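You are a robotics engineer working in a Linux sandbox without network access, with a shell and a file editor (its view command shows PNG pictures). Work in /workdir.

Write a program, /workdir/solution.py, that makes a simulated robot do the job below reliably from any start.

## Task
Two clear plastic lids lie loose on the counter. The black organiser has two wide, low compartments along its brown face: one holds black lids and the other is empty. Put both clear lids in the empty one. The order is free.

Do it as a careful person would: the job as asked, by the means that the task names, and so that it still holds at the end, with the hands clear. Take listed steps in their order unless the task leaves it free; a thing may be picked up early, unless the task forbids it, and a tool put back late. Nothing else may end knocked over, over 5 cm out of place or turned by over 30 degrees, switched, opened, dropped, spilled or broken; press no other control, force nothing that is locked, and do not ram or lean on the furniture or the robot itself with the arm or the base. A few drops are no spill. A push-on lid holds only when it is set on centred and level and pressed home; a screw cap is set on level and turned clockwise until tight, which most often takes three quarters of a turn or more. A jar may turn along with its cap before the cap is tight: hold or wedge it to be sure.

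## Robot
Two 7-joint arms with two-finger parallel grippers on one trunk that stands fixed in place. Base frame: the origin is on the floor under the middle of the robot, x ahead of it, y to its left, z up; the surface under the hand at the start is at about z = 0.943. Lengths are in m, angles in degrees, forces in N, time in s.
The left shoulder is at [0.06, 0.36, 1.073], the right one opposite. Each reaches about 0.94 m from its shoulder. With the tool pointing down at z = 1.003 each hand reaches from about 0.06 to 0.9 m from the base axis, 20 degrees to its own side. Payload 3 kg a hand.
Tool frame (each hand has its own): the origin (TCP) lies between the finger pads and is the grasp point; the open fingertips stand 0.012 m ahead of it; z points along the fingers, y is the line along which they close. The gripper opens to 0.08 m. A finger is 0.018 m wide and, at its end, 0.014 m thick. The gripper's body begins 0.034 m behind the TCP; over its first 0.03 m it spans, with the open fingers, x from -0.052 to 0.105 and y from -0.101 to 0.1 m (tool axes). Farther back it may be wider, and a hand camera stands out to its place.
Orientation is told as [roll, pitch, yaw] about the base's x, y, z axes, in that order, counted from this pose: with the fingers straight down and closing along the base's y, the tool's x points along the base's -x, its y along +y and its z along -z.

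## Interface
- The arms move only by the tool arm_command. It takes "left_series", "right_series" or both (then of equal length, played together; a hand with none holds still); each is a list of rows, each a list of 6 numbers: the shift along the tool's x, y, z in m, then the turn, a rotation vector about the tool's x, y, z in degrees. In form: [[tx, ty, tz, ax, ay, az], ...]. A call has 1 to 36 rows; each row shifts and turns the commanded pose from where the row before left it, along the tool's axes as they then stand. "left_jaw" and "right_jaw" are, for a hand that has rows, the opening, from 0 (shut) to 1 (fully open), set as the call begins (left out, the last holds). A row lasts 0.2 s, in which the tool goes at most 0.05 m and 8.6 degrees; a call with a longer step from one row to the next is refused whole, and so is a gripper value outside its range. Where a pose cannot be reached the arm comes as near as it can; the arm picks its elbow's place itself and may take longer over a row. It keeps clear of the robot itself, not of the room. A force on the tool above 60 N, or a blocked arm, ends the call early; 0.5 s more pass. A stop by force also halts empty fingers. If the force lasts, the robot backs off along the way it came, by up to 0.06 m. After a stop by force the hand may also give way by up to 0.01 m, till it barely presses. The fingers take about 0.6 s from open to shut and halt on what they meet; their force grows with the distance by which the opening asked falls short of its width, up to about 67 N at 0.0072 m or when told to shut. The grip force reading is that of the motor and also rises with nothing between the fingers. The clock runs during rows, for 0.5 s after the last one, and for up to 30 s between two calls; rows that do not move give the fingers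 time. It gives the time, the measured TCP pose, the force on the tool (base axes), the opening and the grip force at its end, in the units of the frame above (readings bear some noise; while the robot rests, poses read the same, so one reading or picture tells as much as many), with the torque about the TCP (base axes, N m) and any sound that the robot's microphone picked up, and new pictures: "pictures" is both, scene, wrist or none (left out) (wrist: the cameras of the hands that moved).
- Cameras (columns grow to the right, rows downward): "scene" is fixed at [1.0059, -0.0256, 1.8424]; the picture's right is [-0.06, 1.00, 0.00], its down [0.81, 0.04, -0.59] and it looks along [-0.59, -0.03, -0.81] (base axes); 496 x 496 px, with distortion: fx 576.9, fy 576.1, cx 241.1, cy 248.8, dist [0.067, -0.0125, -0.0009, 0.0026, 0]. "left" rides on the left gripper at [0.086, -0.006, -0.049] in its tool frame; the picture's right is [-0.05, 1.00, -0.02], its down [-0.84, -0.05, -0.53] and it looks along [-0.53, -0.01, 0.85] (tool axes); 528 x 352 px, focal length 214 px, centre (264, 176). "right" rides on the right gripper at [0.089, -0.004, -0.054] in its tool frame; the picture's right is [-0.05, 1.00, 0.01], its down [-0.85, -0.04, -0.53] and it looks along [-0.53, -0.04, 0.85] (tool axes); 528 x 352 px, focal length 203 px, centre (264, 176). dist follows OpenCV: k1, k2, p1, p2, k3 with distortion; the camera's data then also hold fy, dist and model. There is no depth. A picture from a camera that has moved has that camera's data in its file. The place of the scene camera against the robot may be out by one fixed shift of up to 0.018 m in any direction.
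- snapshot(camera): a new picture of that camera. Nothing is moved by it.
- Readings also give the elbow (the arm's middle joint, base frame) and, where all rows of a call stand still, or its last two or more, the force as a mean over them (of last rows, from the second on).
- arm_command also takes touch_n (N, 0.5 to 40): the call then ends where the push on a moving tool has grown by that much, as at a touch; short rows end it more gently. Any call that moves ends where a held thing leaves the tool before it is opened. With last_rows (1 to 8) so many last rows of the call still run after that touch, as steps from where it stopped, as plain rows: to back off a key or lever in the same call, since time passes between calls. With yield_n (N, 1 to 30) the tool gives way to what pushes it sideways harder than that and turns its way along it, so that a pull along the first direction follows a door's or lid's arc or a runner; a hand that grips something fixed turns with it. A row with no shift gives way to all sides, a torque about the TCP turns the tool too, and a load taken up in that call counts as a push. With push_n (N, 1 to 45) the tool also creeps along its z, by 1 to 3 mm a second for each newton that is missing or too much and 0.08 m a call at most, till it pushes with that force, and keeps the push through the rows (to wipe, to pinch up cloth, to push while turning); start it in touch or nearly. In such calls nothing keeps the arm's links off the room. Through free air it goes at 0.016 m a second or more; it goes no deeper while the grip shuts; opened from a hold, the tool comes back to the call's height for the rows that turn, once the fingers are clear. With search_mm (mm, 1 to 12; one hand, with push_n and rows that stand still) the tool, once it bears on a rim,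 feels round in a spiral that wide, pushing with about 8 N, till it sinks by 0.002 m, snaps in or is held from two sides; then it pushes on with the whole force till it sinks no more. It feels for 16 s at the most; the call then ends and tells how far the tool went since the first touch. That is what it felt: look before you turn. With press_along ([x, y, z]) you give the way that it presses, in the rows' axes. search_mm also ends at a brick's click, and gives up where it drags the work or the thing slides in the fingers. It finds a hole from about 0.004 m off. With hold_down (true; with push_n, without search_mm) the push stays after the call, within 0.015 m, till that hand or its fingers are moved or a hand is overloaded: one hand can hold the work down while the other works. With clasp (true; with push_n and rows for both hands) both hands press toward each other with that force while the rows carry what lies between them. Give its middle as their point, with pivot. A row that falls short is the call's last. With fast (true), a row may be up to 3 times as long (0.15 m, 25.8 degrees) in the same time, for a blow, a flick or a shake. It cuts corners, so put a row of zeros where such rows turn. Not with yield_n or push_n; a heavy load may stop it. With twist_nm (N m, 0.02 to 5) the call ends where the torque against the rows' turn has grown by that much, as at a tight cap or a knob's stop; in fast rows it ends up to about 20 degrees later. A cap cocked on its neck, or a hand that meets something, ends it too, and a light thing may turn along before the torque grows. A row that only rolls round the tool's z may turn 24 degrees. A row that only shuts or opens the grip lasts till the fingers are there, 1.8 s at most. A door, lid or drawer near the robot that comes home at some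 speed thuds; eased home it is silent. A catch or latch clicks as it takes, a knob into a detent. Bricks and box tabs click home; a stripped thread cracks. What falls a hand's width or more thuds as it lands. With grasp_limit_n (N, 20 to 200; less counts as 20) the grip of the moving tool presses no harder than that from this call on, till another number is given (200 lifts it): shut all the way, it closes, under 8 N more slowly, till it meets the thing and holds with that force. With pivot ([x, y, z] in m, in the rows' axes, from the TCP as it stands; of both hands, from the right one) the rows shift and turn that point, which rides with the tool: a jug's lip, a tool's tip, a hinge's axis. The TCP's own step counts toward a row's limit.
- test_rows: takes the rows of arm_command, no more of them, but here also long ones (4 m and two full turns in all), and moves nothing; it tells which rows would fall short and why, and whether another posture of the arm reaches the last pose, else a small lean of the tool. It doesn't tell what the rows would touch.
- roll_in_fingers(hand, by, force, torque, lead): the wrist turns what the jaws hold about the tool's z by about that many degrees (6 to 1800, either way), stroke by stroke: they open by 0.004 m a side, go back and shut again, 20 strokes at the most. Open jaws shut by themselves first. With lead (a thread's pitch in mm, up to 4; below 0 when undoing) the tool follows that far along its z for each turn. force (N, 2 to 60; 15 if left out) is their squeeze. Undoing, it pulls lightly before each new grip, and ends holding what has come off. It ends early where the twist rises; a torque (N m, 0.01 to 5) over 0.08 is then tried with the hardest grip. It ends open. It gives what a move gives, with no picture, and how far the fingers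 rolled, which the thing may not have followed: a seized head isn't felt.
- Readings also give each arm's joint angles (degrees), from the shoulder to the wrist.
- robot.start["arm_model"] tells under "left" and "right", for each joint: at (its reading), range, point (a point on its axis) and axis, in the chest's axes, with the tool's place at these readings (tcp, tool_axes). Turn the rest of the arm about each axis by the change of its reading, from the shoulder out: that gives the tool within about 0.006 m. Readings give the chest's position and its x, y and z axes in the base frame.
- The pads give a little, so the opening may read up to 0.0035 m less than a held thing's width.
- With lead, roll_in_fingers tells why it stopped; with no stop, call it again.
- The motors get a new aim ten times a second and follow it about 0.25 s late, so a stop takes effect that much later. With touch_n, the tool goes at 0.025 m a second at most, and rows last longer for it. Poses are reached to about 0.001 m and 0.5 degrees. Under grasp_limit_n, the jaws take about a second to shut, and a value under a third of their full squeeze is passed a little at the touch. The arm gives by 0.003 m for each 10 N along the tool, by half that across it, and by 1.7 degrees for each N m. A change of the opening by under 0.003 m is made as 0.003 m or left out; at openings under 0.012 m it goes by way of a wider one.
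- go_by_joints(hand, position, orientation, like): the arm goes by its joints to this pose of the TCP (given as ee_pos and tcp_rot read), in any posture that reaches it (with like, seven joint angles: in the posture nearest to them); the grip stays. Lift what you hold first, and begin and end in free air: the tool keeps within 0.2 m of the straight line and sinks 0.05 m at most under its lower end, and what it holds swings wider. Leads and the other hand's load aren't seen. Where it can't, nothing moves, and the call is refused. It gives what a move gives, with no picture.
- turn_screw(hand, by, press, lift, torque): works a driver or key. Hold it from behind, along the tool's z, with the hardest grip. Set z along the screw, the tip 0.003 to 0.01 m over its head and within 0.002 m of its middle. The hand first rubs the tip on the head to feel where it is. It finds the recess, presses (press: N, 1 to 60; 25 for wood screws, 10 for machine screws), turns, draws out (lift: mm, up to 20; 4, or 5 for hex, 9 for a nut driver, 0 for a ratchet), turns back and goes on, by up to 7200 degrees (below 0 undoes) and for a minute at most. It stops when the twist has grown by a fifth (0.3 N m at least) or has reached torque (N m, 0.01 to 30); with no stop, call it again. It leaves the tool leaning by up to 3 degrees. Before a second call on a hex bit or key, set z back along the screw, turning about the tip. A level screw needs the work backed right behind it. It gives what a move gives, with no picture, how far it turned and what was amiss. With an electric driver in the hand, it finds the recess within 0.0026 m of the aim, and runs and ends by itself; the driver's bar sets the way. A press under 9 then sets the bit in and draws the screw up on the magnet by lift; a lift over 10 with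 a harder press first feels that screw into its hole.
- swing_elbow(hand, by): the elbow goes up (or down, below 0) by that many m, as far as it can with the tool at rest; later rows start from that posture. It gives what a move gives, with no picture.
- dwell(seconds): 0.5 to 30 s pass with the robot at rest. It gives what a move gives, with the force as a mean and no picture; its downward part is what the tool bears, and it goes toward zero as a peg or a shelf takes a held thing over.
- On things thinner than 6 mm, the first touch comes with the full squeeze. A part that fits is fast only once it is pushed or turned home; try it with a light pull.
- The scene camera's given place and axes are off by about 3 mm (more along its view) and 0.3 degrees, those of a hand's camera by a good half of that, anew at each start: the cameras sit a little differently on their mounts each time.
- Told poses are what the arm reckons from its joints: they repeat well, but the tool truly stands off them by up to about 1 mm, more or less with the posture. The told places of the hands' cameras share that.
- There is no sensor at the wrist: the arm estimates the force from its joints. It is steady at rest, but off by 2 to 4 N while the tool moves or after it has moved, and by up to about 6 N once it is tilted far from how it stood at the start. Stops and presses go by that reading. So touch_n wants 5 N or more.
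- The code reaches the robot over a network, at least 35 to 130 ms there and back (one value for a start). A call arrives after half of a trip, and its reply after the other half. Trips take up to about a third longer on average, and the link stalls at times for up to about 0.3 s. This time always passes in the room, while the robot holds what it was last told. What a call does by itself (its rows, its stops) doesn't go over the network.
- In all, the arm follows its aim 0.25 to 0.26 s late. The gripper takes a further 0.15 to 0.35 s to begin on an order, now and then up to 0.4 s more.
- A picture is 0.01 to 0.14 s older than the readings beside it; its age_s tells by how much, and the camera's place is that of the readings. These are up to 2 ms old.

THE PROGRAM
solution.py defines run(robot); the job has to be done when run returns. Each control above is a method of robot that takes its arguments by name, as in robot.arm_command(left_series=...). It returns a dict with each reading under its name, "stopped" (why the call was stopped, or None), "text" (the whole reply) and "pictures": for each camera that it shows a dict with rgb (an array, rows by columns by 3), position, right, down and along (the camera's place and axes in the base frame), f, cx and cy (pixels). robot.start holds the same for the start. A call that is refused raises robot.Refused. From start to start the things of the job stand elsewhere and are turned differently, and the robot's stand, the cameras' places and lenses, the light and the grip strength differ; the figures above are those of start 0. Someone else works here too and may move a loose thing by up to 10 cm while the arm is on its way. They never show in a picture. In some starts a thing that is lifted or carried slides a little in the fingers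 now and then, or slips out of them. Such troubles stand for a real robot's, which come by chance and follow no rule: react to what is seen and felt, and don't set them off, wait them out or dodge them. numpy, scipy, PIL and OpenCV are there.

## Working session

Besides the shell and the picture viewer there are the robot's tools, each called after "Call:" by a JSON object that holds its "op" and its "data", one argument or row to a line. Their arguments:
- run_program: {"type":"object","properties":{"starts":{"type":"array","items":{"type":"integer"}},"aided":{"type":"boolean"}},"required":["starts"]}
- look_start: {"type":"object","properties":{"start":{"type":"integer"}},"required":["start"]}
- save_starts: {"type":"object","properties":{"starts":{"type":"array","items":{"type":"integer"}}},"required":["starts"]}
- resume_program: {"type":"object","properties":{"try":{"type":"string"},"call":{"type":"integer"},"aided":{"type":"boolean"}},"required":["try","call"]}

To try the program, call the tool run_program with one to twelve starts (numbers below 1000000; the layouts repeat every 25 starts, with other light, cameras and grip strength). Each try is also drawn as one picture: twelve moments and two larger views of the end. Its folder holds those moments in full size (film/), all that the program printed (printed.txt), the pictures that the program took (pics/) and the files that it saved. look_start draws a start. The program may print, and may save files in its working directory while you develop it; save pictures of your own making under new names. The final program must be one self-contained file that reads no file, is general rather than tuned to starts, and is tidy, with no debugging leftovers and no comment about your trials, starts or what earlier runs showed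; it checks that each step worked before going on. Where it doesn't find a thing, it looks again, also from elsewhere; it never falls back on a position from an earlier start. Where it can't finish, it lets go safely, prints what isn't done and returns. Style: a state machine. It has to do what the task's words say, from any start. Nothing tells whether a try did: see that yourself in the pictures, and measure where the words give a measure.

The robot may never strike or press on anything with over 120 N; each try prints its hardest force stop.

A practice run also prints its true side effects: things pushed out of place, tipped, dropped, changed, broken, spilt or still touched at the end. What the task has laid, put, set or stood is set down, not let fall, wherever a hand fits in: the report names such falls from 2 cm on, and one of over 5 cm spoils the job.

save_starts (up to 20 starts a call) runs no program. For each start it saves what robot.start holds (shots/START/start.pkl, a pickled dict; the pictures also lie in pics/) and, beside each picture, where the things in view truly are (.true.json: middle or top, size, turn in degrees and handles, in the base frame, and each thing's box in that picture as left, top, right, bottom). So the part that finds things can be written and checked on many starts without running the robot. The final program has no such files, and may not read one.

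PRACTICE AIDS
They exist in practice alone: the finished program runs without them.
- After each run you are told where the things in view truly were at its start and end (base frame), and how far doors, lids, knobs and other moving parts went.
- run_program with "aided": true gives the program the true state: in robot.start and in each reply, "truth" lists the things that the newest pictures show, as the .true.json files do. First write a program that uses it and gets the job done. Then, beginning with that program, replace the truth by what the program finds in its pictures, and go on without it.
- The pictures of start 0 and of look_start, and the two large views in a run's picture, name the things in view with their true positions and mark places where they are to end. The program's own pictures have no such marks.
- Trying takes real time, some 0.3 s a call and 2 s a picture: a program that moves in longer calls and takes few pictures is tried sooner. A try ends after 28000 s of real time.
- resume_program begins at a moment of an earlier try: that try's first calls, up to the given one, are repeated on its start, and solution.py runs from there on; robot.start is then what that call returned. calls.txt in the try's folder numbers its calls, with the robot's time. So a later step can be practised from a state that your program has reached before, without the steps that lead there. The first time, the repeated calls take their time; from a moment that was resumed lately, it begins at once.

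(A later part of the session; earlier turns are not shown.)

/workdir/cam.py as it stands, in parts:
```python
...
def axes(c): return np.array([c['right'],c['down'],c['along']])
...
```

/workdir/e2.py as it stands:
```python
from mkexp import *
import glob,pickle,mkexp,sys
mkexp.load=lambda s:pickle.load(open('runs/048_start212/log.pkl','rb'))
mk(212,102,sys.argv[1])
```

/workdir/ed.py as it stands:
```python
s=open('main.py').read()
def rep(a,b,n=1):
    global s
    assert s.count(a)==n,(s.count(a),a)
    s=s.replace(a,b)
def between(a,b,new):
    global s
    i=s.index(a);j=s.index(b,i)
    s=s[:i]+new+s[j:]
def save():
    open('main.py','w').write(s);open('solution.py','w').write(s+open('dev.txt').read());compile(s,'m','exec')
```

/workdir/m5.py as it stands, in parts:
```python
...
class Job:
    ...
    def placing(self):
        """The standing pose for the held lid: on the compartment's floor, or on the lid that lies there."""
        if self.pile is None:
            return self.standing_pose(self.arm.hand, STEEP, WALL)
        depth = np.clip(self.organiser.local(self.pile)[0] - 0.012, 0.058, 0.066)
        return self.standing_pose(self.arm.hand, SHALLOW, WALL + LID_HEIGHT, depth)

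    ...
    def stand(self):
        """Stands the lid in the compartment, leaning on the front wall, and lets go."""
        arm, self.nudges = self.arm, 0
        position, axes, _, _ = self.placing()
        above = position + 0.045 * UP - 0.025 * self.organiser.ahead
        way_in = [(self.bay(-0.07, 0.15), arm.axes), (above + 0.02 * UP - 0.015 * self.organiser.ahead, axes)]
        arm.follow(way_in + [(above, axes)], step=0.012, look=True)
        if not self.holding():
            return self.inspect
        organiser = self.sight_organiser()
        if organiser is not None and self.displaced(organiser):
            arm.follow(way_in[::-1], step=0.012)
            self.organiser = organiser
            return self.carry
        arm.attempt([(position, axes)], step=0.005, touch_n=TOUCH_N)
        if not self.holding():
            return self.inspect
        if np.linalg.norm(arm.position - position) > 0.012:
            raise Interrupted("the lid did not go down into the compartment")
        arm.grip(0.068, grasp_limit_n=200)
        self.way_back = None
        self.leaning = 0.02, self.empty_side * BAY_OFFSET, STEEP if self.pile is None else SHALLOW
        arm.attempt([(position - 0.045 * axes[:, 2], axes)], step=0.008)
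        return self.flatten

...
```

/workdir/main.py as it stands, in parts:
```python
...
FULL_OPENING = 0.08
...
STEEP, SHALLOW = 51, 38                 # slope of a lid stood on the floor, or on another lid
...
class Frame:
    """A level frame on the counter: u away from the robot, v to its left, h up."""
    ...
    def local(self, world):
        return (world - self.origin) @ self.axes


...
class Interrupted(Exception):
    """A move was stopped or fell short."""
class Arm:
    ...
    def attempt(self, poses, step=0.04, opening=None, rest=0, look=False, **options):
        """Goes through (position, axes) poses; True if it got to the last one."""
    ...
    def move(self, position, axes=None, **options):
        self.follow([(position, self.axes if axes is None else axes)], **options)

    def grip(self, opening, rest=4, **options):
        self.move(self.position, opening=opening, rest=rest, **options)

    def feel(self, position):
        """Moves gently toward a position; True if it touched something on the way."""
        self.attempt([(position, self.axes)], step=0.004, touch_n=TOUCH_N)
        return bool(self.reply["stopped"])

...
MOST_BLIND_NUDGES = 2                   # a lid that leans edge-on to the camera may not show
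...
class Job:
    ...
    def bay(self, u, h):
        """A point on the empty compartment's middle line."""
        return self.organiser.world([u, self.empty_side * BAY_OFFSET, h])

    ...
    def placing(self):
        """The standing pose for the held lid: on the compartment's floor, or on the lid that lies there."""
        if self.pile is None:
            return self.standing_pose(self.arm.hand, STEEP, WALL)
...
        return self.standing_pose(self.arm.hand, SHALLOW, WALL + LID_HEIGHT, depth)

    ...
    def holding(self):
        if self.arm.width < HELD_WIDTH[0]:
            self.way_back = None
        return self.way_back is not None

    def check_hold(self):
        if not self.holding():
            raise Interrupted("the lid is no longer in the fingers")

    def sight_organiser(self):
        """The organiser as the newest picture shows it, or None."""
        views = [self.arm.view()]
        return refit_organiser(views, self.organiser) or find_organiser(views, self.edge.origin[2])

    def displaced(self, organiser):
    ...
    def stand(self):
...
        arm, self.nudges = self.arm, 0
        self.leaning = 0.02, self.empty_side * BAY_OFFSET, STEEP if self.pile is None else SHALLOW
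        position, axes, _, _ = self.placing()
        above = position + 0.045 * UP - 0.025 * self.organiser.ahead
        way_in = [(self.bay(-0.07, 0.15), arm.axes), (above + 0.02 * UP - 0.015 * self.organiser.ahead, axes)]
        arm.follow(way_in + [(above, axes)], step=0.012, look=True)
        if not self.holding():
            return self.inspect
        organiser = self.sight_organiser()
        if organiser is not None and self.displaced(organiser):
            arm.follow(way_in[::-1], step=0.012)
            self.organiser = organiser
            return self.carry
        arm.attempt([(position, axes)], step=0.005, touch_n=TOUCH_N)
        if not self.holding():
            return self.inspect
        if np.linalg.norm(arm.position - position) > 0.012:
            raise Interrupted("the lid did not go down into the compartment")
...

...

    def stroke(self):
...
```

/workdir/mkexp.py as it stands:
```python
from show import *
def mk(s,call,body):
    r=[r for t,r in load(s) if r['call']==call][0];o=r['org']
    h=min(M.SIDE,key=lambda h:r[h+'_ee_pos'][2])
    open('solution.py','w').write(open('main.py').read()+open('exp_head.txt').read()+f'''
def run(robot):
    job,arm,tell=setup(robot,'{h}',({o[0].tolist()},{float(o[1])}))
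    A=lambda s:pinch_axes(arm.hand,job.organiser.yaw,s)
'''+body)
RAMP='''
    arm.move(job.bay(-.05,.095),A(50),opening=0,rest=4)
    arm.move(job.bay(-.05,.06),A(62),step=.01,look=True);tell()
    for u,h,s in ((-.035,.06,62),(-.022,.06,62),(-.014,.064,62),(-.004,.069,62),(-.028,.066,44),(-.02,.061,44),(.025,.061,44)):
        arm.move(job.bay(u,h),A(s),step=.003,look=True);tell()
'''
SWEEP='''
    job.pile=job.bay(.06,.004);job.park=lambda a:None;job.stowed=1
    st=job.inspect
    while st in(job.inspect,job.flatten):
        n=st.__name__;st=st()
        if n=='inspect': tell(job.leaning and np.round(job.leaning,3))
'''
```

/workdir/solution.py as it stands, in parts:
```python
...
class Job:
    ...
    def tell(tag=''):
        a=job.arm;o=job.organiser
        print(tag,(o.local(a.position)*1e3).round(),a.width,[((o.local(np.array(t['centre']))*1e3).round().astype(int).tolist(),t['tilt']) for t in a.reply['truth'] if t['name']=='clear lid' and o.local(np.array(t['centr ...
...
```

View /workdir/v/a.jpg

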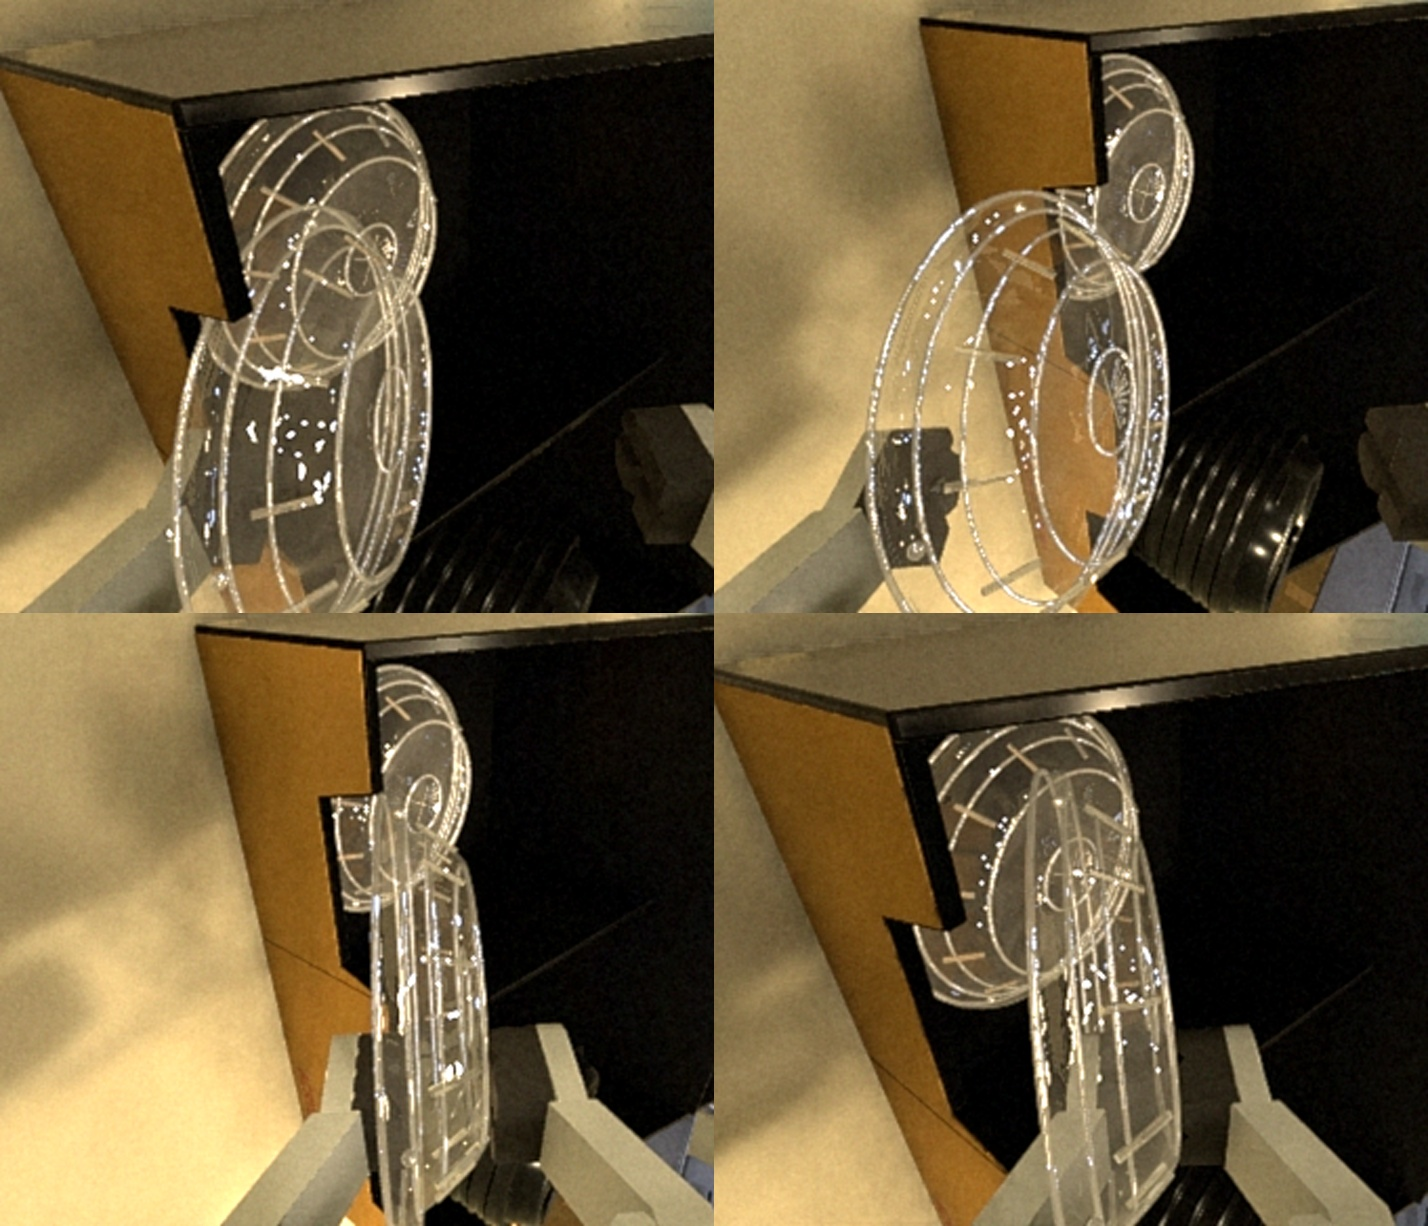

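```bash
cd /workdir && python3 - <<'E'
from ed import *
rep('''        """Stands the lid in the compartment, leaning on the front wall, and lets go."""''','''        """Stands the lid in the compartment, just inside the front wall."""''')
rep('''        arm.grip(0.068, grasp_limit_n=200)
        self.way_back = None
        arm.attempt([(position - 0.045 * axes[:, 2], axes)], step=0.008)
        return self.flatten
''','''        return self.release

    def release(self):
        """Lets the lid lean on the wall, ducks out from under its rim, and feels whether the fingers are empty."""
        arm, (position, axes, _, _) = self.arm, self.placing()
        arm.attempt([(arm.position, axes)], opening=0.068, rest=4, grasp_limit_n=200)
        way_out = self.bay(0, 0.07), self.bay(-0.026, 0.074), position - 0.048 * axes[:, 2]
        arm.attempt([(place, axes) for place in way_out], step=0.006, opening=FULL_OPENING)
        arm.grip(0, rest=8, grasp_limit_n=20)
        return self.stand if self.holding() else self.flatten
''')
rep('''        depth = np.clip(self.organiser.local(self.pile)[0] - 0.012, 0.058, 0.066)
''','''        middle = self.organiser.local(self.pile)[0]
        depth = max(np.clip(middle - 0.012, 0.058, 0.066), middle - 0.016)
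''')
save()
E
sed -i 's/stand flatten/stand release flatten/' dev.txt
cat > body.txt <<'E'
    job.park=lambda a:None;job.stowed=1;job.pile_haze=.45;job.leaning=.02,.067,SHALLOW;job.way_back=[];job.edge=Frame([.32,0,job.organiser.origin[2]],0)
    while st in(job.inspect,job.flatten,job.release,job.stand):
        n=st.__name__;st=st()
        if n=='release': arm.move(arm.position,look=True)
        if n in('inspect','release'): tell(n+str(np.round(job.leaning,3)))
    print(job.stowed)
E
python3 e2.py "
    job.pile=job.bay(.06,.004);st=job.release
$(cat body.txt)"
```

```text
(no output)
```

Call:
{"op": "resume_program", "data": {
  "try": "048_start212",
  "call": 104,
  "aided": true
}}

```text
start 212: the program ran to its end; ended at 289 s after 10 calls; force stops 0; side effects: none; picture: runs/054_start212/film.png
truly, at the start (base frame, m): clear lid middle [0.63, -0.21, 0.955], turned 34.0 degrees; organiser front left bay top [0.848, -0.062, 0.95], turned -82.0 degrees; clear lid middle [0.701, -0.053, 0.955], turned 170.0 degrees
truly, at the end (base frame, m): clear lid middle [0.86, -0.063, 0.959], turned 51.0 degrees; organiser front left bay top [0.848, -0.062, 0.95], turned -82.0 degrees; clear lid middle [0.835, -0.08, 0.97], turned 162.0 degrees; black lid middle [0.856, -0.206, 1.038], turned -105.0 degrees; black lid middle [0.856, -0.206, 1.03], turned 109.0 degrees; black lid middle [0.855, -0.206, 1.022], turned 8.0 degrees; black lid middle [0.855, -0.205, 1.014], turned 154.0 degrees; black lid middle [0.855, -0.205, 1.006], turned -15.0 degrees; black lid middle [0.855, -0.205, 0.998], turned 19.0 degrees; black lid middle [0.855, -0.204, 0.99], turned 98.0 degrees; black lid middle [0.855, -0.204, 0.982], turned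 -71.0 degrees; black lid middle [0.855, -0.204, 0.975], turned -128.0 degrees; black lid middle [0.855, -0.204, 0.967], turned -4.0 degrees; black lid middle [0.855, -0.204, 0.959], turned -105.0 degrees; paper cup middle [0.978, -0.082, 1.117], turned -179.0 degrees; black cup organiser middle [0.917, -0.119, 1.029], turned -82.0 degrees
truly, parts that move: top counter chest drawer slides from 0 (shut) to 475 (open) mm: 0 at the start, 0 to 0 on the way, 0 at the end
release[ 0.02   0.067 38.   ] [-28.  67. 114.] 0.0 [([60, 65, 14], 0), ([19, 54, 51], 23)]
inspect[ 0.02   0.067 38.   ] [-31.  67. 170.] 0.0799 [([78, 64, 14], 0), ([51, 51, 25], 14)]
2
```

```bash
cd /workdir && python3 e2.py "
    job.pile=job.bay(.06,.004);st=job.stand;arm.shift=camera_shift([View(robot.start,'left',np.zeros(3))]) if robot.start.get('pictures') else np.zeros(3);arm.grip(0,rest=8,grasp_limit_n=20,look=True);tell('caught')
$(cat body.txt)"
```

```text
(no output)
```

Call:
{"op": "resume_program", "data": {
  "try": "048_start212",
  "call": 105,
  "aided": true
}}

```text
start 212: the program crashed; ended at 268 s after 3 calls; force stops 0; side effects: clear lid is still touched; picture: runs/055_start212/film.png
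truly, at the start (base frame, m): clear lid middle [0.63, -0.21, 0.955], turned 34.0 degrees; organiser front left bay top [0.848, -0.062, 0.95], turned -82.0 degrees; clear lid middle [0.701, -0.053, 0.955], turned 170.0 degrees
truly, at the end (base frame, m): clear lid middle [0.84, -0.054, 0.961], turned 56.0 degrees; organiser front left bay top [0.829, -0.061, 0.95], turned -83.0 degrees; clear lid middle [0.795, -0.068, 1.003], turned 141.0 degrees; black lid middle [0.836, -0.205, 1.03], turned 109.0 degrees; black lid middle [0.836, -0.205, 1.038], turned -105.0 degrees; black lid middle [0.836, -0.205, 1.022], turned 8.0 degrees; black lid middle [0.836, -0.204, 1.014], turned 154.0 degrees; black lid middle [0.836, -0.204, 1.006], turned -15.0 degrees; black lid middle [0.836, -0.204, 0.998], turned 19.0 degrees; black lid middle [0.836, -0.204, 0.99], turned 98.0 degrees; black lid middle [0.836, -0.203, 0.982], turned -71.0 degrees; black cup organiser middle [0.898, -0.118, 1.029], turned -83.0 degrees; black lid middle [0.836, -0.203, 0.975], turned -128.0 degrees; black lid middle [0.836, -0.203, 0.967], turned -4.0 degrees; paper cup middle [0.959, -0.081, 1.117], turned -179.0 degrees; paper cup middle [0.973, -0.185, 1.117], turned 0.0 degrees
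truly, parts that move: top counter chest drawer slides from 0 (shut) to 475 (open) mm: 0 at the start, 0 to 0 on the way, 0 at the end
caught [-25.  67. 112.] 0.0099 [([60, 65, 14], 0), ([-8, 60, 79], 64)]
Traceback (most recent call last):
  File "solution.py", line 1226, in run
    n=st.__name__;st=st()
                     ~~^^
  File "solution.py", line 1114, in stand
    raise Interrupted("the lid did not go down into the compartment")
<run_path>.Interrupted: the lid did not go down into the compartment
```

```bash
cd /workdir && sed 's/mk(212,102/mk(212,167/' e2.py > e3.py && python3 e3.py "
    job.pile=job.bay(.099,.004);st=job.stand
$(cat body.txt)"
```

```text
(no output)
```

Call:
{"op": "resume_program", "data": {
  "try": "048_start212",
  "call": 167,
  "aided": true
}}

```text
start 212: the program crashed; ended at 489 s after 20 calls; force stops 0; side effects: organiser was pushed out of place; paper cup was pushed out of place; paper cup was pushed out of place; paper cup was pushed out of place; paper cup was pushed out of place; paper cup was pushed out of place; picture: runs/056_start212/film.png
truly, at the start (base frame, m): clear lid middle [0.63, -0.21, 0.955], turned 34.0 degrees; organiser front left bay top [0.848, -0.062, 0.95], turned -82.0 degrees; clear lid middle [0.701, -0.053, 0.955], turned 170.0 degrees
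truly, at the end (base frame, m): clear lid middle [0.701, -0.042, 0.959], turned 24.0 degrees; organiser front left bay top [0.718, -0.052, 0.95], turned -83.0 degrees; clear lid middle [0.775, -0.067, 0.998], turned -103.0 degrees; black cup organiser middle [0.786, -0.11, 1.029], turned -83.0 degrees; paper cup middle [0.849, -0.072, 1.088], turned -112.0 degrees; paper cup middle [0.849, -0.072, 1.098], turned -135.0 degrees; paper cup middle [0.849, -0.072, 1.107], turned -157.0 degrees; paper cup middle [0.849, -0.072, 1.116], turned -180.0 degrees; black lid middle [0.726, -0.196, 1.038], turned -106.0 degrees; black lid middle [0.726, -0.196, 1.03], turned 108.0 degrees; black lid middle [0.725, -0.196, 1.006], turned -16.0 degrees; paper cup middle [0.862, -0.175, 1.107], turned -46.0 degrees; paper cup middle [0.862, -0.175, 1.116], turned -1.0 degrees; top counter chest drawer middle [0.578, 0.066, 0.809], slid to 0.0 (shut 0.0, open 0.475); clear plastic cup middle [0.569, -0.676, 0.998], turned 10.0 degrees; clear plastic cup middle [0.653, -0.574, 0.998], turned -139.0 degrees
truly, parts that move: top counter chest drawer slides from 0 (shut) to 475 (open) mm: 0 at the start, 0 to 0 on the way, 0 at the end; second counter chest drawer slides from 0 (shut) to 475 (open) mm: 0 at the start, 0 to 0 on the way, 0 at the end
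release[ 0.02   0.067 38.   ] [ -4.  67. 114.] 0.0046 [([49, 66, 14], 0), ([12, 66, 94], 38)]
release[ 0.02   0.067 38.   ] [ -3.  67. 114.] 0.0053 [([16, 70, 14], 0), ([11, 68, 91], 42)]
release[ 0.02   0.067 38.   ] [ -3.  68. 113.] 0.0063 [([0, 56, 70], 89)]
Traceback (most recent call last):
  File "solution.py", line 1226, in run
    n=st.__name__;st=st()
                     ~~^^
  File "solution.py", line 1114, in stand
    raise Interrupted("the lid did not go down into the compartment")
<run_path>.Interrupted: the lid did not go down into the compartment
```

```bash
cd /workdir && python3 - <<'E'
from ed import *
rep('''        middle = self.organiser.local(self.pile)[0]
        depth = max(np.clip(middle - 0.012, 0.058, 0.066), middle - 0.016)
''','''        depth = np.clip(self.organiser.local(self.pile)[0] - 0.012, 0.058, 0.066)
''')
rep('''        return self.stand if self.holding() else self.flatten
''','''        if not self.holding():
            return self.flatten
        self.nudges += 1
        if self.nudges > MOST_BLIND_NUDGES:
            raise Interrupted("the lid keeps coming out with the fingers")
        arm.feel(position)
        return self.release
''')
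save()
E
sed -n '/def stand(self)/,/def stroke/p' main.py; python3 e2.py "
    job.pile=job.bay(.06,.004);st=job.release;arm.grip(0,rest=8,grasp_limit_n=20,look=True);tell('caught');arm.feel(job.placing().position);arm.move(arm.position,look=True);tell('down')
$(cat body.txt)"
```

```text
    def stand(self):
        """Stands the lid in the compartment, just inside the front wall."""
        arm, self.nudges = self.arm, 0
        self.leaning = 0.02, self.empty_side * BAY_OFFSET, STEEP if self.pile is None else SHALLOW
        position, axes, _, _ = self.placing()
        above = position + 0.045 * UP - 0.025 * self.organiser.ahead
        way_in = [(self.bay(-0.07, 0.15), arm.axes), (above + 0.02 * UP - 0.015 * self.organiser.ahead, axes)]
        arm.follow(way_in + [(above, axes)], step=0.012, look=True)
        if not self.holding():
            return self.inspect
        organiser = self.sight_organiser()
        if organiser is not None and self.displaced(organiser):
            arm.follow(way_in[::-1], step=0.012)
            self.organiser = organiser
            return self.carry
        arm.attempt([(position, axes)], step=0.005, touch_n=TOUCH_N)
        if not self.holding():
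            return self.inspect
        if np.linalg.norm(arm.position - position) > 0.012:
            raise Interrupted("the lid did not go down into the compartment")
        return self.release

    def release(self):
        """Lets the lid lean on the wall, ducks out from under its rim, and feels whether the fingers are empty."""
        arm, (position, axes, _, _) = self.arm, self.placing()
        arm.attempt([(arm.position, axes)], opening=0.068, rest=4, grasp_limit_n=200)
        way_out = self.bay(0, 0.07), self.bay(-0.026, 0.074), position - 0.048 * axes[:, 2]
        arm.attempt([(place, axes) for place in way_out], step=0.006, opening=FULL_OPENING)
        arm.grip(0, rest=8, grasp_limit_n=20)
        if not self.holding():
            return self.flatten
        self.nudges += 1
        if self.nudges > MOST_BLIND_NUDGES:
            raise Interrupted("the lid keeps coming out with the fingers")
        arm.feel(position)
        return self.release

    def stroke(self):
```

Call:
{"op": "resume_program", "data": {
  "try": "048_start212",
  "call": 105,
  "aided": true
}}

```text
start 212: the program ran to its end; ended at 300 s after 13 calls; force stops 0; side effects: none; picture: runs/057_start212/film.png
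truly, at the start (base frame, m): clear lid middle [0.63, -0.21, 0.955], turned 34.0 degrees; organiser front left bay top [0.848, -0.062, 0.95], turned -82.0 degrees; clear lid middle [0.701, -0.053, 0.955], turned 170.0 degrees
truly, at the end (base frame, m): clear lid middle [0.833, -0.06, 0.959], turned 48.0 degrees; organiser front left bay top [0.831, -0.06, 0.95], turned -83.0 degrees; clear lid middle [0.815, -0.073, 0.978], turned 31.0 degrees; black lid middle [0.837, -0.205, 1.038], turned -105.0 degrees; black lid middle [0.837, -0.205, 1.03], turned 108.0 degrees; black lid middle [0.837, -0.204, 1.022], turned 7.0 degrees; black lid middle [0.837, -0.204, 1.014], turned 154.0 degrees; black lid middle [0.837, -0.204, 1.006], turned -15.0 degrees; black lid middle [0.837, -0.203, 0.998], turned 18.0 degrees; black lid middle [0.837, -0.203, 0.99], turned 97.0 degrees; black lid middle [0.837, -0.203, 0.982], turned -72.0 degrees; black lid middle [0.837, -0.203, 0.975], turned -128.0 degrees; paper cup middle [0.961, -0.082, 1.117], turned 180.0 degrees; black lid middle [0.837, -0.203, 0.967], turned -4.0 degrees; black cup organiser middle [0.899, -0.118, 1.029], turned -83.0 degrees; black lid middle [0.837, -0.203, 0.959], turned -105.0 degrees
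truly, parts that move: top counter chest drawer slides from 0 (shut) to 475 (open) mm: 0 at the start, 0 to 0 on the way, 0 at the end
caught [-25.  67. 112.] 0.0099 [([60, 65, 14], 0), ([-8, 60, 79], 64)]
down [-19.  65. 110.] 0.0026 [([40, 70, 14], 0), ([-15, 62, 73], 85)]
release[ 0.02   0.067 38.   ] [-28.  67. 114.] 0.0 [([52, 71, 14], 0), ([32, 60, 33], 180)]
inspect[ 0.02   0.067 38.   ] [-30.  67. 170.] 0.0795 [([52, 71, 14], 0), ([32, 60, 33], 180)]
2
```

```bash
cd /workdir && cat main.py dev.txt bias.txt > solution.py
```

```text
(no output)
```

Call:
{"op": "run_program", "data": {
  "starts": [212,121,318,349,201,202,204,205,206,209,211,215],
  "aided": true
}}

```text
start 212: the program ran to its end; ended at 290 s after 109 calls; force stops 0; side effects: none; picture: runs/058_start212/film.png
truly, at the start (base frame, m): clear lid middle [0.63, -0.21, 0.955], turned 34.0 degrees; organiser front left bay top [0.848, -0.062, 0.95], turned -82.0 degrees; clear lid middle [0.701, -0.053, 0.955], turned 170.0 degrees
truly, at the end (base frame, m): clear lid middle [0.861, -0.059, 0.959], turned 43.0 degrees; organiser front left bay top [0.848, -0.062, 0.95], turned -82.0 degrees; clear lid middle [0.827, -0.064, 0.97], turned 175.0 degrees; clear plastic cup middle [0.569, -0.676, 0.998], turned 10.0 degrees; clear plastic cup middle [0.653, -0.574, 0.998], turned -139.0 degrees
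truly, parts that move: top counter chest drawer slides from 0 (shut) to 475 (open) mm: 0 at the start, 0 to 0 on the way, 0 at the end; second counter chest drawer slides from 0 (shut) to 475 (open) mm: 0 at the start, 0 to 0 on the way, 0 at the end
Done: both clear lids lie in the compartment that was empty.

start 121: the program ran to its end; ended at 303 s after 116 calls; force stops 0; side effects: none; picture: runs/058_start121/film.png
truly, at the start (base frame, m): clear lid middle [0.666, -0.193, 0.946], turned -157.0 degrees; organiser front left bay top [0.818, -0.089, 0.94], turned -69.0 degrees; clear lid middle [0.622, -0.032, 0.946], turned -78.0 degrees; clear plastic cup middle [0.595, -0.493, 0.989], turned -71.0 degrees
truly, at the end (base frame, m): clear lid middle [0.799, -0.095, 0.96], turned -151.0 degrees; organiser front left bay top [0.818, -0.089, 0.94], turned -69.0 degrees; clear lid middle [0.811, -0.087, 0.95], turned -63.0 degrees; paper cup middle [0.561, 0.55, 0.983], turned -43.0 degrees; clear plastic cup middle [0.595, -0.493, 0.989], turned -71.0 degrees; clear plastic cup middle [0.536, -0.649, 0.989], turned -15.0 degrees; paper cup middle [0.584, 0.667, 0.983], turned -15.0 degrees; clear plastic cup middle [0.679, -0.586, 0.989], turned -53.0 degrees
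truly, parts that move: top counter chest drawer slides from 0 (shut) to 475 (open) mm: 0 at the start, 0 to 0 on the way, 0 at the end; second counter chest drawer slides from 0 (shut) to 475 (open) mm: 0 at the start, 0 to 0 on the way, 0 at the end
Done: both clear lids lie in the compartment that was empty.

start 318: the program ran to its end; ended at 354 s after 132 calls; force stops 0; side effects: none; picture: runs/058_start318/film.png
truly, at the start (base frame, m): clear lid middle [0.629, -0.226, 0.954], turned -59.0 degrees; organiser front left bay top [0.94, -0.054, 0.948], turned -110.0 degrees; clear lid middle [0.778, -0.036, 0.954], turned 53.0 degrees
truly, at the end (base frame, m): clear lid middle [0.963, -0.071, 0.958], turned -127.0 degrees; organiser front left bay top [0.94, -0.054, 0.948], turned -110.0 degrees; clear lid middle [0.922, -0.045, 0.968], turned 38.0 degrees; clear plastic cup middle [0.6, -0.589, 0.997], turned -75.0 degrees; clear plastic cup middle [0.472, -0.718, 0.997], turned 2.0 degrees
truly, parts that move: top counter chest drawer slides from 0 (shut) to 475 (open) mm: 0 at the start, 0 to 0 on the way, 0 at the end; second counter chest drawer slides from 0 (shut) to 475 (open) mm: 0 at the start, 0 to 0 on the way, 0 at the end
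Done: both clear lids lie in the compartment that was empty.

start 349: the program ran to its end; ended at 292 s after 105 calls; force stops 0; side effects: none; picture: runs/058_start349/film.png
truly, at the start (base frame, m): clear lid middle [0.763, 0.194, 0.951], turned 124.0 degrees; organiser front left bay top [0.935, 0.151, 0.945], turned -99.0 degrees; clear lid middle [0.663, 0.339, 0.951], turned 86.0 degrees
truly, at the end (base frame, m): clear lid middle [0.912, 0.157, 0.966], turned 123.0 degrees; organiser front left bay top [0.934, 0.151, 0.945], turned -99.0 degrees; clear lid middle [0.966, 0.163, 0.955], turned 69.0 degrees; clear plastic cup middle [0.549, -0.489, 0.994], turned -25.0 degrees; clear plastic cup middle [0.663, -0.448, 0.994], turned -35.0 degrees
truly, parts that move: top counter chest drawer slides from 0 (shut) to 475 (open) mm: 0 at the start, 0 to 0 on the way, 0 at the end; second counter chest drawer slides from 0 (shut) to 475 (open) mm: 0 at the start, 0 to 0 on the way, 0 at the end
Done: both clear lids lie in the compartment that was empty.

start 201: the program ran to its end; ended at 244 s after 94 calls; force stops 0; side effects: none; picture: runs/058_start201/film.png
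truly, at the start (base frame, m): clear lid middle [0.488, -0.219, 0.955], turned -150.0 degrees; organiser front left bay top [0.904, -0.013, 0.949], turned -88.0 degrees; clear lid middle [0.555, -0.068, 0.955], turned -176.0 degrees; clear plastic cup middle [0.612, -0.595, 0.998], turned -132.0 degrees
truly, at the end (base frame, m): clear lid middle [0.883, -0.007, 0.97], turned -143.0 degrees; organiser front left bay top [0.904, -0.013, 0.949], turned -88.0 degrees; clear lid middle [0.926, 0.003, 0.959], turned -127.0 degrees; clear plastic cup middle [0.455, -0.691, 0.998], turned -21.0 degrees; clear plastic cup middle [0.612, -0.595, 0.998], turned -132.0 degrees
truly, parts that move: top counter chest drawer slides from 0 (shut) to 475 (open) mm: 0 at the start, 0 to 0 on the way, 0 at the end; second counter chest drawer slides from 0 (shut) to 475 (open) mm: 0 at the start, 0 to 0 on the way, 0 at the end
Done: both clear lids lie in the compartment that was empty.

start 202: the program ran to its end; ended at 269 s after 98 calls; force stops 0; side effects: none; picture: runs/058_start202/film.png
truly, at the start (base frame, m): clear lid middle [0.558, -0.168, 0.951], turned -172.0 degrees; organiser front left bay top [0.762, 0.025, 0.945], turned -95.0 degrees; clear lid middle [0.557, 0.119, 0.951], turned 57.0 degrees
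truly, at the end (base frame, m): clear lid middle [0.741, 0.027, 0.965], turned -174.0 degrees; organiser front left bay top [0.762, 0.025, 0.945], turned -95.0 degrees; clear lid middle [0.761, 0.035, 0.955], turned 46.0 degrees; clear plastic cup middle [0.437, -0.644, 0.994], turned -39.0 degrees; clear plastic cup middle [0.565, -0.525, 0.994], turned -106.0 degrees; clear plastic cup middle [0.629, -0.643, 0.994], turned -74.0 degrees
truly, parts that move: top counter chest drawer slides from 0 (shut) to 475 (open) mm: 0 at the start, 0 to 0 on the way, 0 at the end; second counter chest drawer slides from 0 (shut) to 475 (open) mm: 0 at the start, 0 to 0 on the way, 0 at the end
Done: both clear lids lie in the compartment that was empty.

start 204: the program ran to its end; ended at 329 s after 124 calls; force stops 0; side effects: none; picture: runs/058_start204/film.png
truly, at the start (base frame, m): clear lid middle [0.638, -0.023, 0.946], turned -123.0 degrees; organiser front left bay top [0.878, 0.122, 0.94], turned -85.0 degrees; clear lid middle [0.655, 0.116, 0.946], turned -60.0 degrees
truly, at the end (base frame, m): clear lid middle [0.858, 0.117, 0.961], turned -118.0 degrees; organiser front left bay top [0.878, 0.122, 0.94], turned -85.0 degrees; clear lid middle [0.895, 0.112, 0.95], turned -138.0 degrees; clear plastic cup middle [0.523, -0.642, 0.989], turned 7.0 degrees; clear plastic cup middle [0.668, -0.543, 0.989], turned -98.0 degrees
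truly, parts that move: top counter chest drawer slides from 0 (shut) to 475 (open) mm: 0 at the start, 0 to 0 on the way, 0 at the end; second counter chest drawer slides from 0 (shut) to 475 (open) mm: 0 at the start, 0 to 0 on the way, 0 at the end
Done: both clear lids lie in the compartment that was empty.

start 205: the program ran to its end; ended at 332 s after 123 calls; force stops 0; side effects: none; picture: runs/058_start205/film.png
truly, at the start (base frame, m): clear lid middle [0.527, -0.186, 0.954], turned -31.0 degrees; organiser front left bay top [0.692, -0.029, 0.948], turned -92.0 degrees; clear lid middle [0.38, 0.078, 0.954], turned -90.0 degrees; black lid middle [0.674, -0.172, 1.037], turned -115.0 degrees; black lid middle [0.674, -0.172, 1.029], turned 99.0 degrees; black lid middle [0.674, -0.171, 1.021], turned -2.0 degrees; black lid middle [0.674, -0.171, 1.013], turned 144.0 degrees; black lid middle [0.674, -0.171, 1.005], turned -25.0 degrees; black lid middle [0.674, -0.171, 0.997], turned 9.0 degrees; black lid middle [0.674, -0.17, 0.989], turned 88.0 degrees; paper cup middle [0.811, -0.176, 1.115], turned -10.0 degrees; black lid middle [0.674, -0.17, 0.981], turned -81.0 degrees; black lid middle [0.674, -0.17, 0.973], turned -138.0 degrees; black lid middle [0.674, -0.17, 0.965], turned -14.0 degrees
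truly, at the end (base frame, m): clear lid middle [0.681, -0.025, 0.963], turned -34.0 degrees; organiser front left bay top [0.692, -0.029, 0.948], turned -92.0 degrees; clear lid middle [0.681, -0.025, 0.958], turned -101.0 degrees; clear plastic cup middle [0.48, -0.634, 0.997], turned -71.0 degrees; clear plastic cup middle [0.583, -0.564, 0.997], turned -80.0 degrees
truly, parts that move: top counter chest drawer slides from 0 (shut) to 475 (open) mm: 0 at the start, 0 to 0 on the way, 0 at the end; second counter chest drawer slides from 0 (shut) to 475 (open) mm: 0 at the start, 0 to 0 on the way, 0 at the end
Done: both clear lids lie in the compartment that was empty.

start 206: the program ran to its end; ended at 273 s after 99 calls; force stops 0; side effects: none; picture: runs/058_start206/film.png
truly, at the start (base frame, m): clear lid middle [0.552, -0.22, 0.95], turned 52.0 degrees; organiser front left bay top [0.873, 0.114, 0.944], turned -105.0 degrees; clear lid middle [0.562, 0.146, 0.95], turned 83.0 degrees; clear plastic cup middle [0.669, -0.424, 0.993], turned -105.0 degrees
truly, at the end (base frame, m): clear lid middle [0.892, 0.106, 0.954], turned 14.0 degrees; organiser front left bay top [0.873, 0.114, 0.944], turned -105.0 degrees; clear lid middle [0.853, 0.12, 0.965], turned 64.0 degrees; clear plastic cup middle [0.503, -0.547, 0.993], turned 17.0 degrees; clear plastic cup middle [0.669, -0.424, 0.993], turned -105.0 degrees; paper cup middle [0.677, 0.584, 0.986], turned -76.0 degrees
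truly, parts that move: top counter chest drawer slides from 0 (shut) to 475 (open) mm: 0 at the start, 0 to 0 on the way, 0 at the end; second counter chest drawer slides from 0 (shut) to 475 (open) mm: 0 at the start, 0 to 0 on the way, 0 at the end
Done: both clear lids lie in the compartment that was empty.

start 209: the program ran to its end; ended at 281 s after 108 calls; force stops 0; side effects: none; picture: runs/058_start209/film.png
truly, at the start (base frame, m): clear lid middle [0.621, 0.143, 0.941], turned 1.0 degrees; organiser front left bay top [0.855, 0.127, 0.936], turned -108.0 degrees; clear lid middle [0.623, 0.261, 0.941], turned -162.0 degrees
truly, at the end (base frame, m): clear lid middle [0.872, 0.128, 0.945], turned 6.0 degrees; organiser front left bay top [0.855, 0.127, 0.936], turned -108.0 degrees; clear lid middle [0.839, 0.133, 0.956], turned 174.0 degrees; clear plastic cup middle [0.478, -0.54, 0.984], turned -57.0 degrees; clear plastic cup middle [0.578, -0.486, 0.984], turned -64.0 degrees; clear plastic cup middle [0.655, -0.573, 0.984], turned -40.0 degrees; paper cup middle [0.571, 0.7, 0.978], turned -54.0 degrees; paper cup middle [0.671, 0.574, 0.978], turned -108.0 degrees
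truly, parts that move: second counter chest drawer slides from 0 (shut) to 475 (open) mm: 0 at the start, 0 to 0 on the way, 0 at the end; top counter chest drawer slides from 0 (shut) to 475 (open) mm: 0 at the start, 0 to 0 on the way, 0 at the end
Done: both clear lids lie in the compartment that was empty.

start 211: the program ran to its end; ended at 309 s after 114 calls; force stops 0; side effects: none; picture: runs/058_start211/film.png
truly, at the start (base frame, m): clear lid middle [0.568, 0.02, 0.944], turned -82.0 degrees; organiser front left bay top [0.908, 0.043, 0.939], turned -115.0 degrees; clear lid middle [0.767, 0.191, 0.944], turned -58.0 degrees
truly, at the end (base frame, m): clear lid middle [0.913, 0.039, 0.948], turned -87.0 degrees; organiser front left bay top [0.911, 0.041, 0.939], turned -115.0 degrees; clear lid middle [0.894, 0.055, 0.959], turned -81.0 degrees; clear plastic cup middle [0.522, -0.582, 0.988], turned -152.0 degrees; clear plastic cup middle [0.449, -0.696, 0.988], turned -33.0 degrees
truly, parts that move: top counter chest drawer slides from 0 (shut) to 475 (open) mm: 0 at the start, 0 to 0 on the way, 0 at the end; second counter chest drawer slides from 0 (shut) to 475 (open) mm: 0 at the start, 0 to 0 on the way, 0 at the end
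Done: both clear lids lie in the compartment that was empty.

start 215: the program ran to its end; ended at 284 s after 104 calls; force stops 0; side effects: none; picture: runs/058_start215/film.png
truly, at the start (base frame, m): clear lid middle [0.671, 0.001, 0.95], turned 10.0 degrees; organiser front left bay top [0.862, 0.164, 0.944], turned -78.0 degrees; clear lid middle [0.565, 0.226, 0.95], turned -59.0 degrees; paper cup middle [0.652, 0.512, 0.986], turned -42.0 degrees
truly, at the end (base frame, m): clear lid middle [0.88, 0.166, 0.954], turned 65.0 degrees; organiser front left bay top [0.862, 0.164, 0.944], turned -78.0 degrees; clear lid middle [0.844, 0.16, 0.965], turned -46.0 degrees; clear plastic cup middle [0.533, -0.617, 0.993], turned -10.0 degrees; clear plastic cup middle [0.605, -0.491, 0.993], turned -41.0 degrees; paper cup middle [0.652, 0.512, 0.986], turned -42.0 degrees
truly, parts that move: top counter chest drawer slides from 0 (shut) to 475 (open) mm: 0 at the start, 0 to 0 on the way, 0 at the end; second counter chest drawer slides from 0 (shut) to 475 (open) mm: 0 at the start, 0 to 0 on the way, 0 at the end
Done: both clear lids lie in the compartment that was empty.
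```

```bash
cd /workdir && for f in runs/058*/trace.txt; do echo "$f release $(grep -c release $f) flatten $(grep -c flatten $f) stops $(grep -c 'stopped in' $f) slides $(grep -c slide $f) $(grep carry $f | sed -E 's/.*\], ([0-9]+)\).*/\1/' | tr '\n' ' ')"; done
```

```text
runs/058_start121/trace.txt release 2 flatten 2 stops 0 slides 7 62 63 
runs/058_start201/trace.txt release 2 flatten 2 stops 0 slides 4 63 62 
runs/058_start202/trace.txt release 2 flatten 2 stops 0 slides 4 69 62 
runs/058_start204/trace.txt release 2 flatten 2 stops 0 slides 6 62 67 
runs/058_start205/trace.txt release 2 flatten 3 stops 0 slides 4 62 62 
runs/058_start206/trace.txt release 2 flatten 2 stops 0 slides 4 71 68 
runs/058_start209/trace.txt release 2 flatten 2 stops 0 slides 7 68 67 
runs/058_start211/trace.txt release 2 flatten 2 stops 0 slides 6 69 70 
runs/058_start212/trace.txt release 2 flatten 2 stops 0 slides 5 65 67 
runs/058_start215/trace.txt release 2 flatten 2 stops 0 slides 7 64 62 
runs/058_start318/trace.txt release 2 flatten 2 stops 0 slides 7 68 73 
runs/058_start349/trace.txt release 2 flatten 2 stops 0 slides 7 69 69 
```

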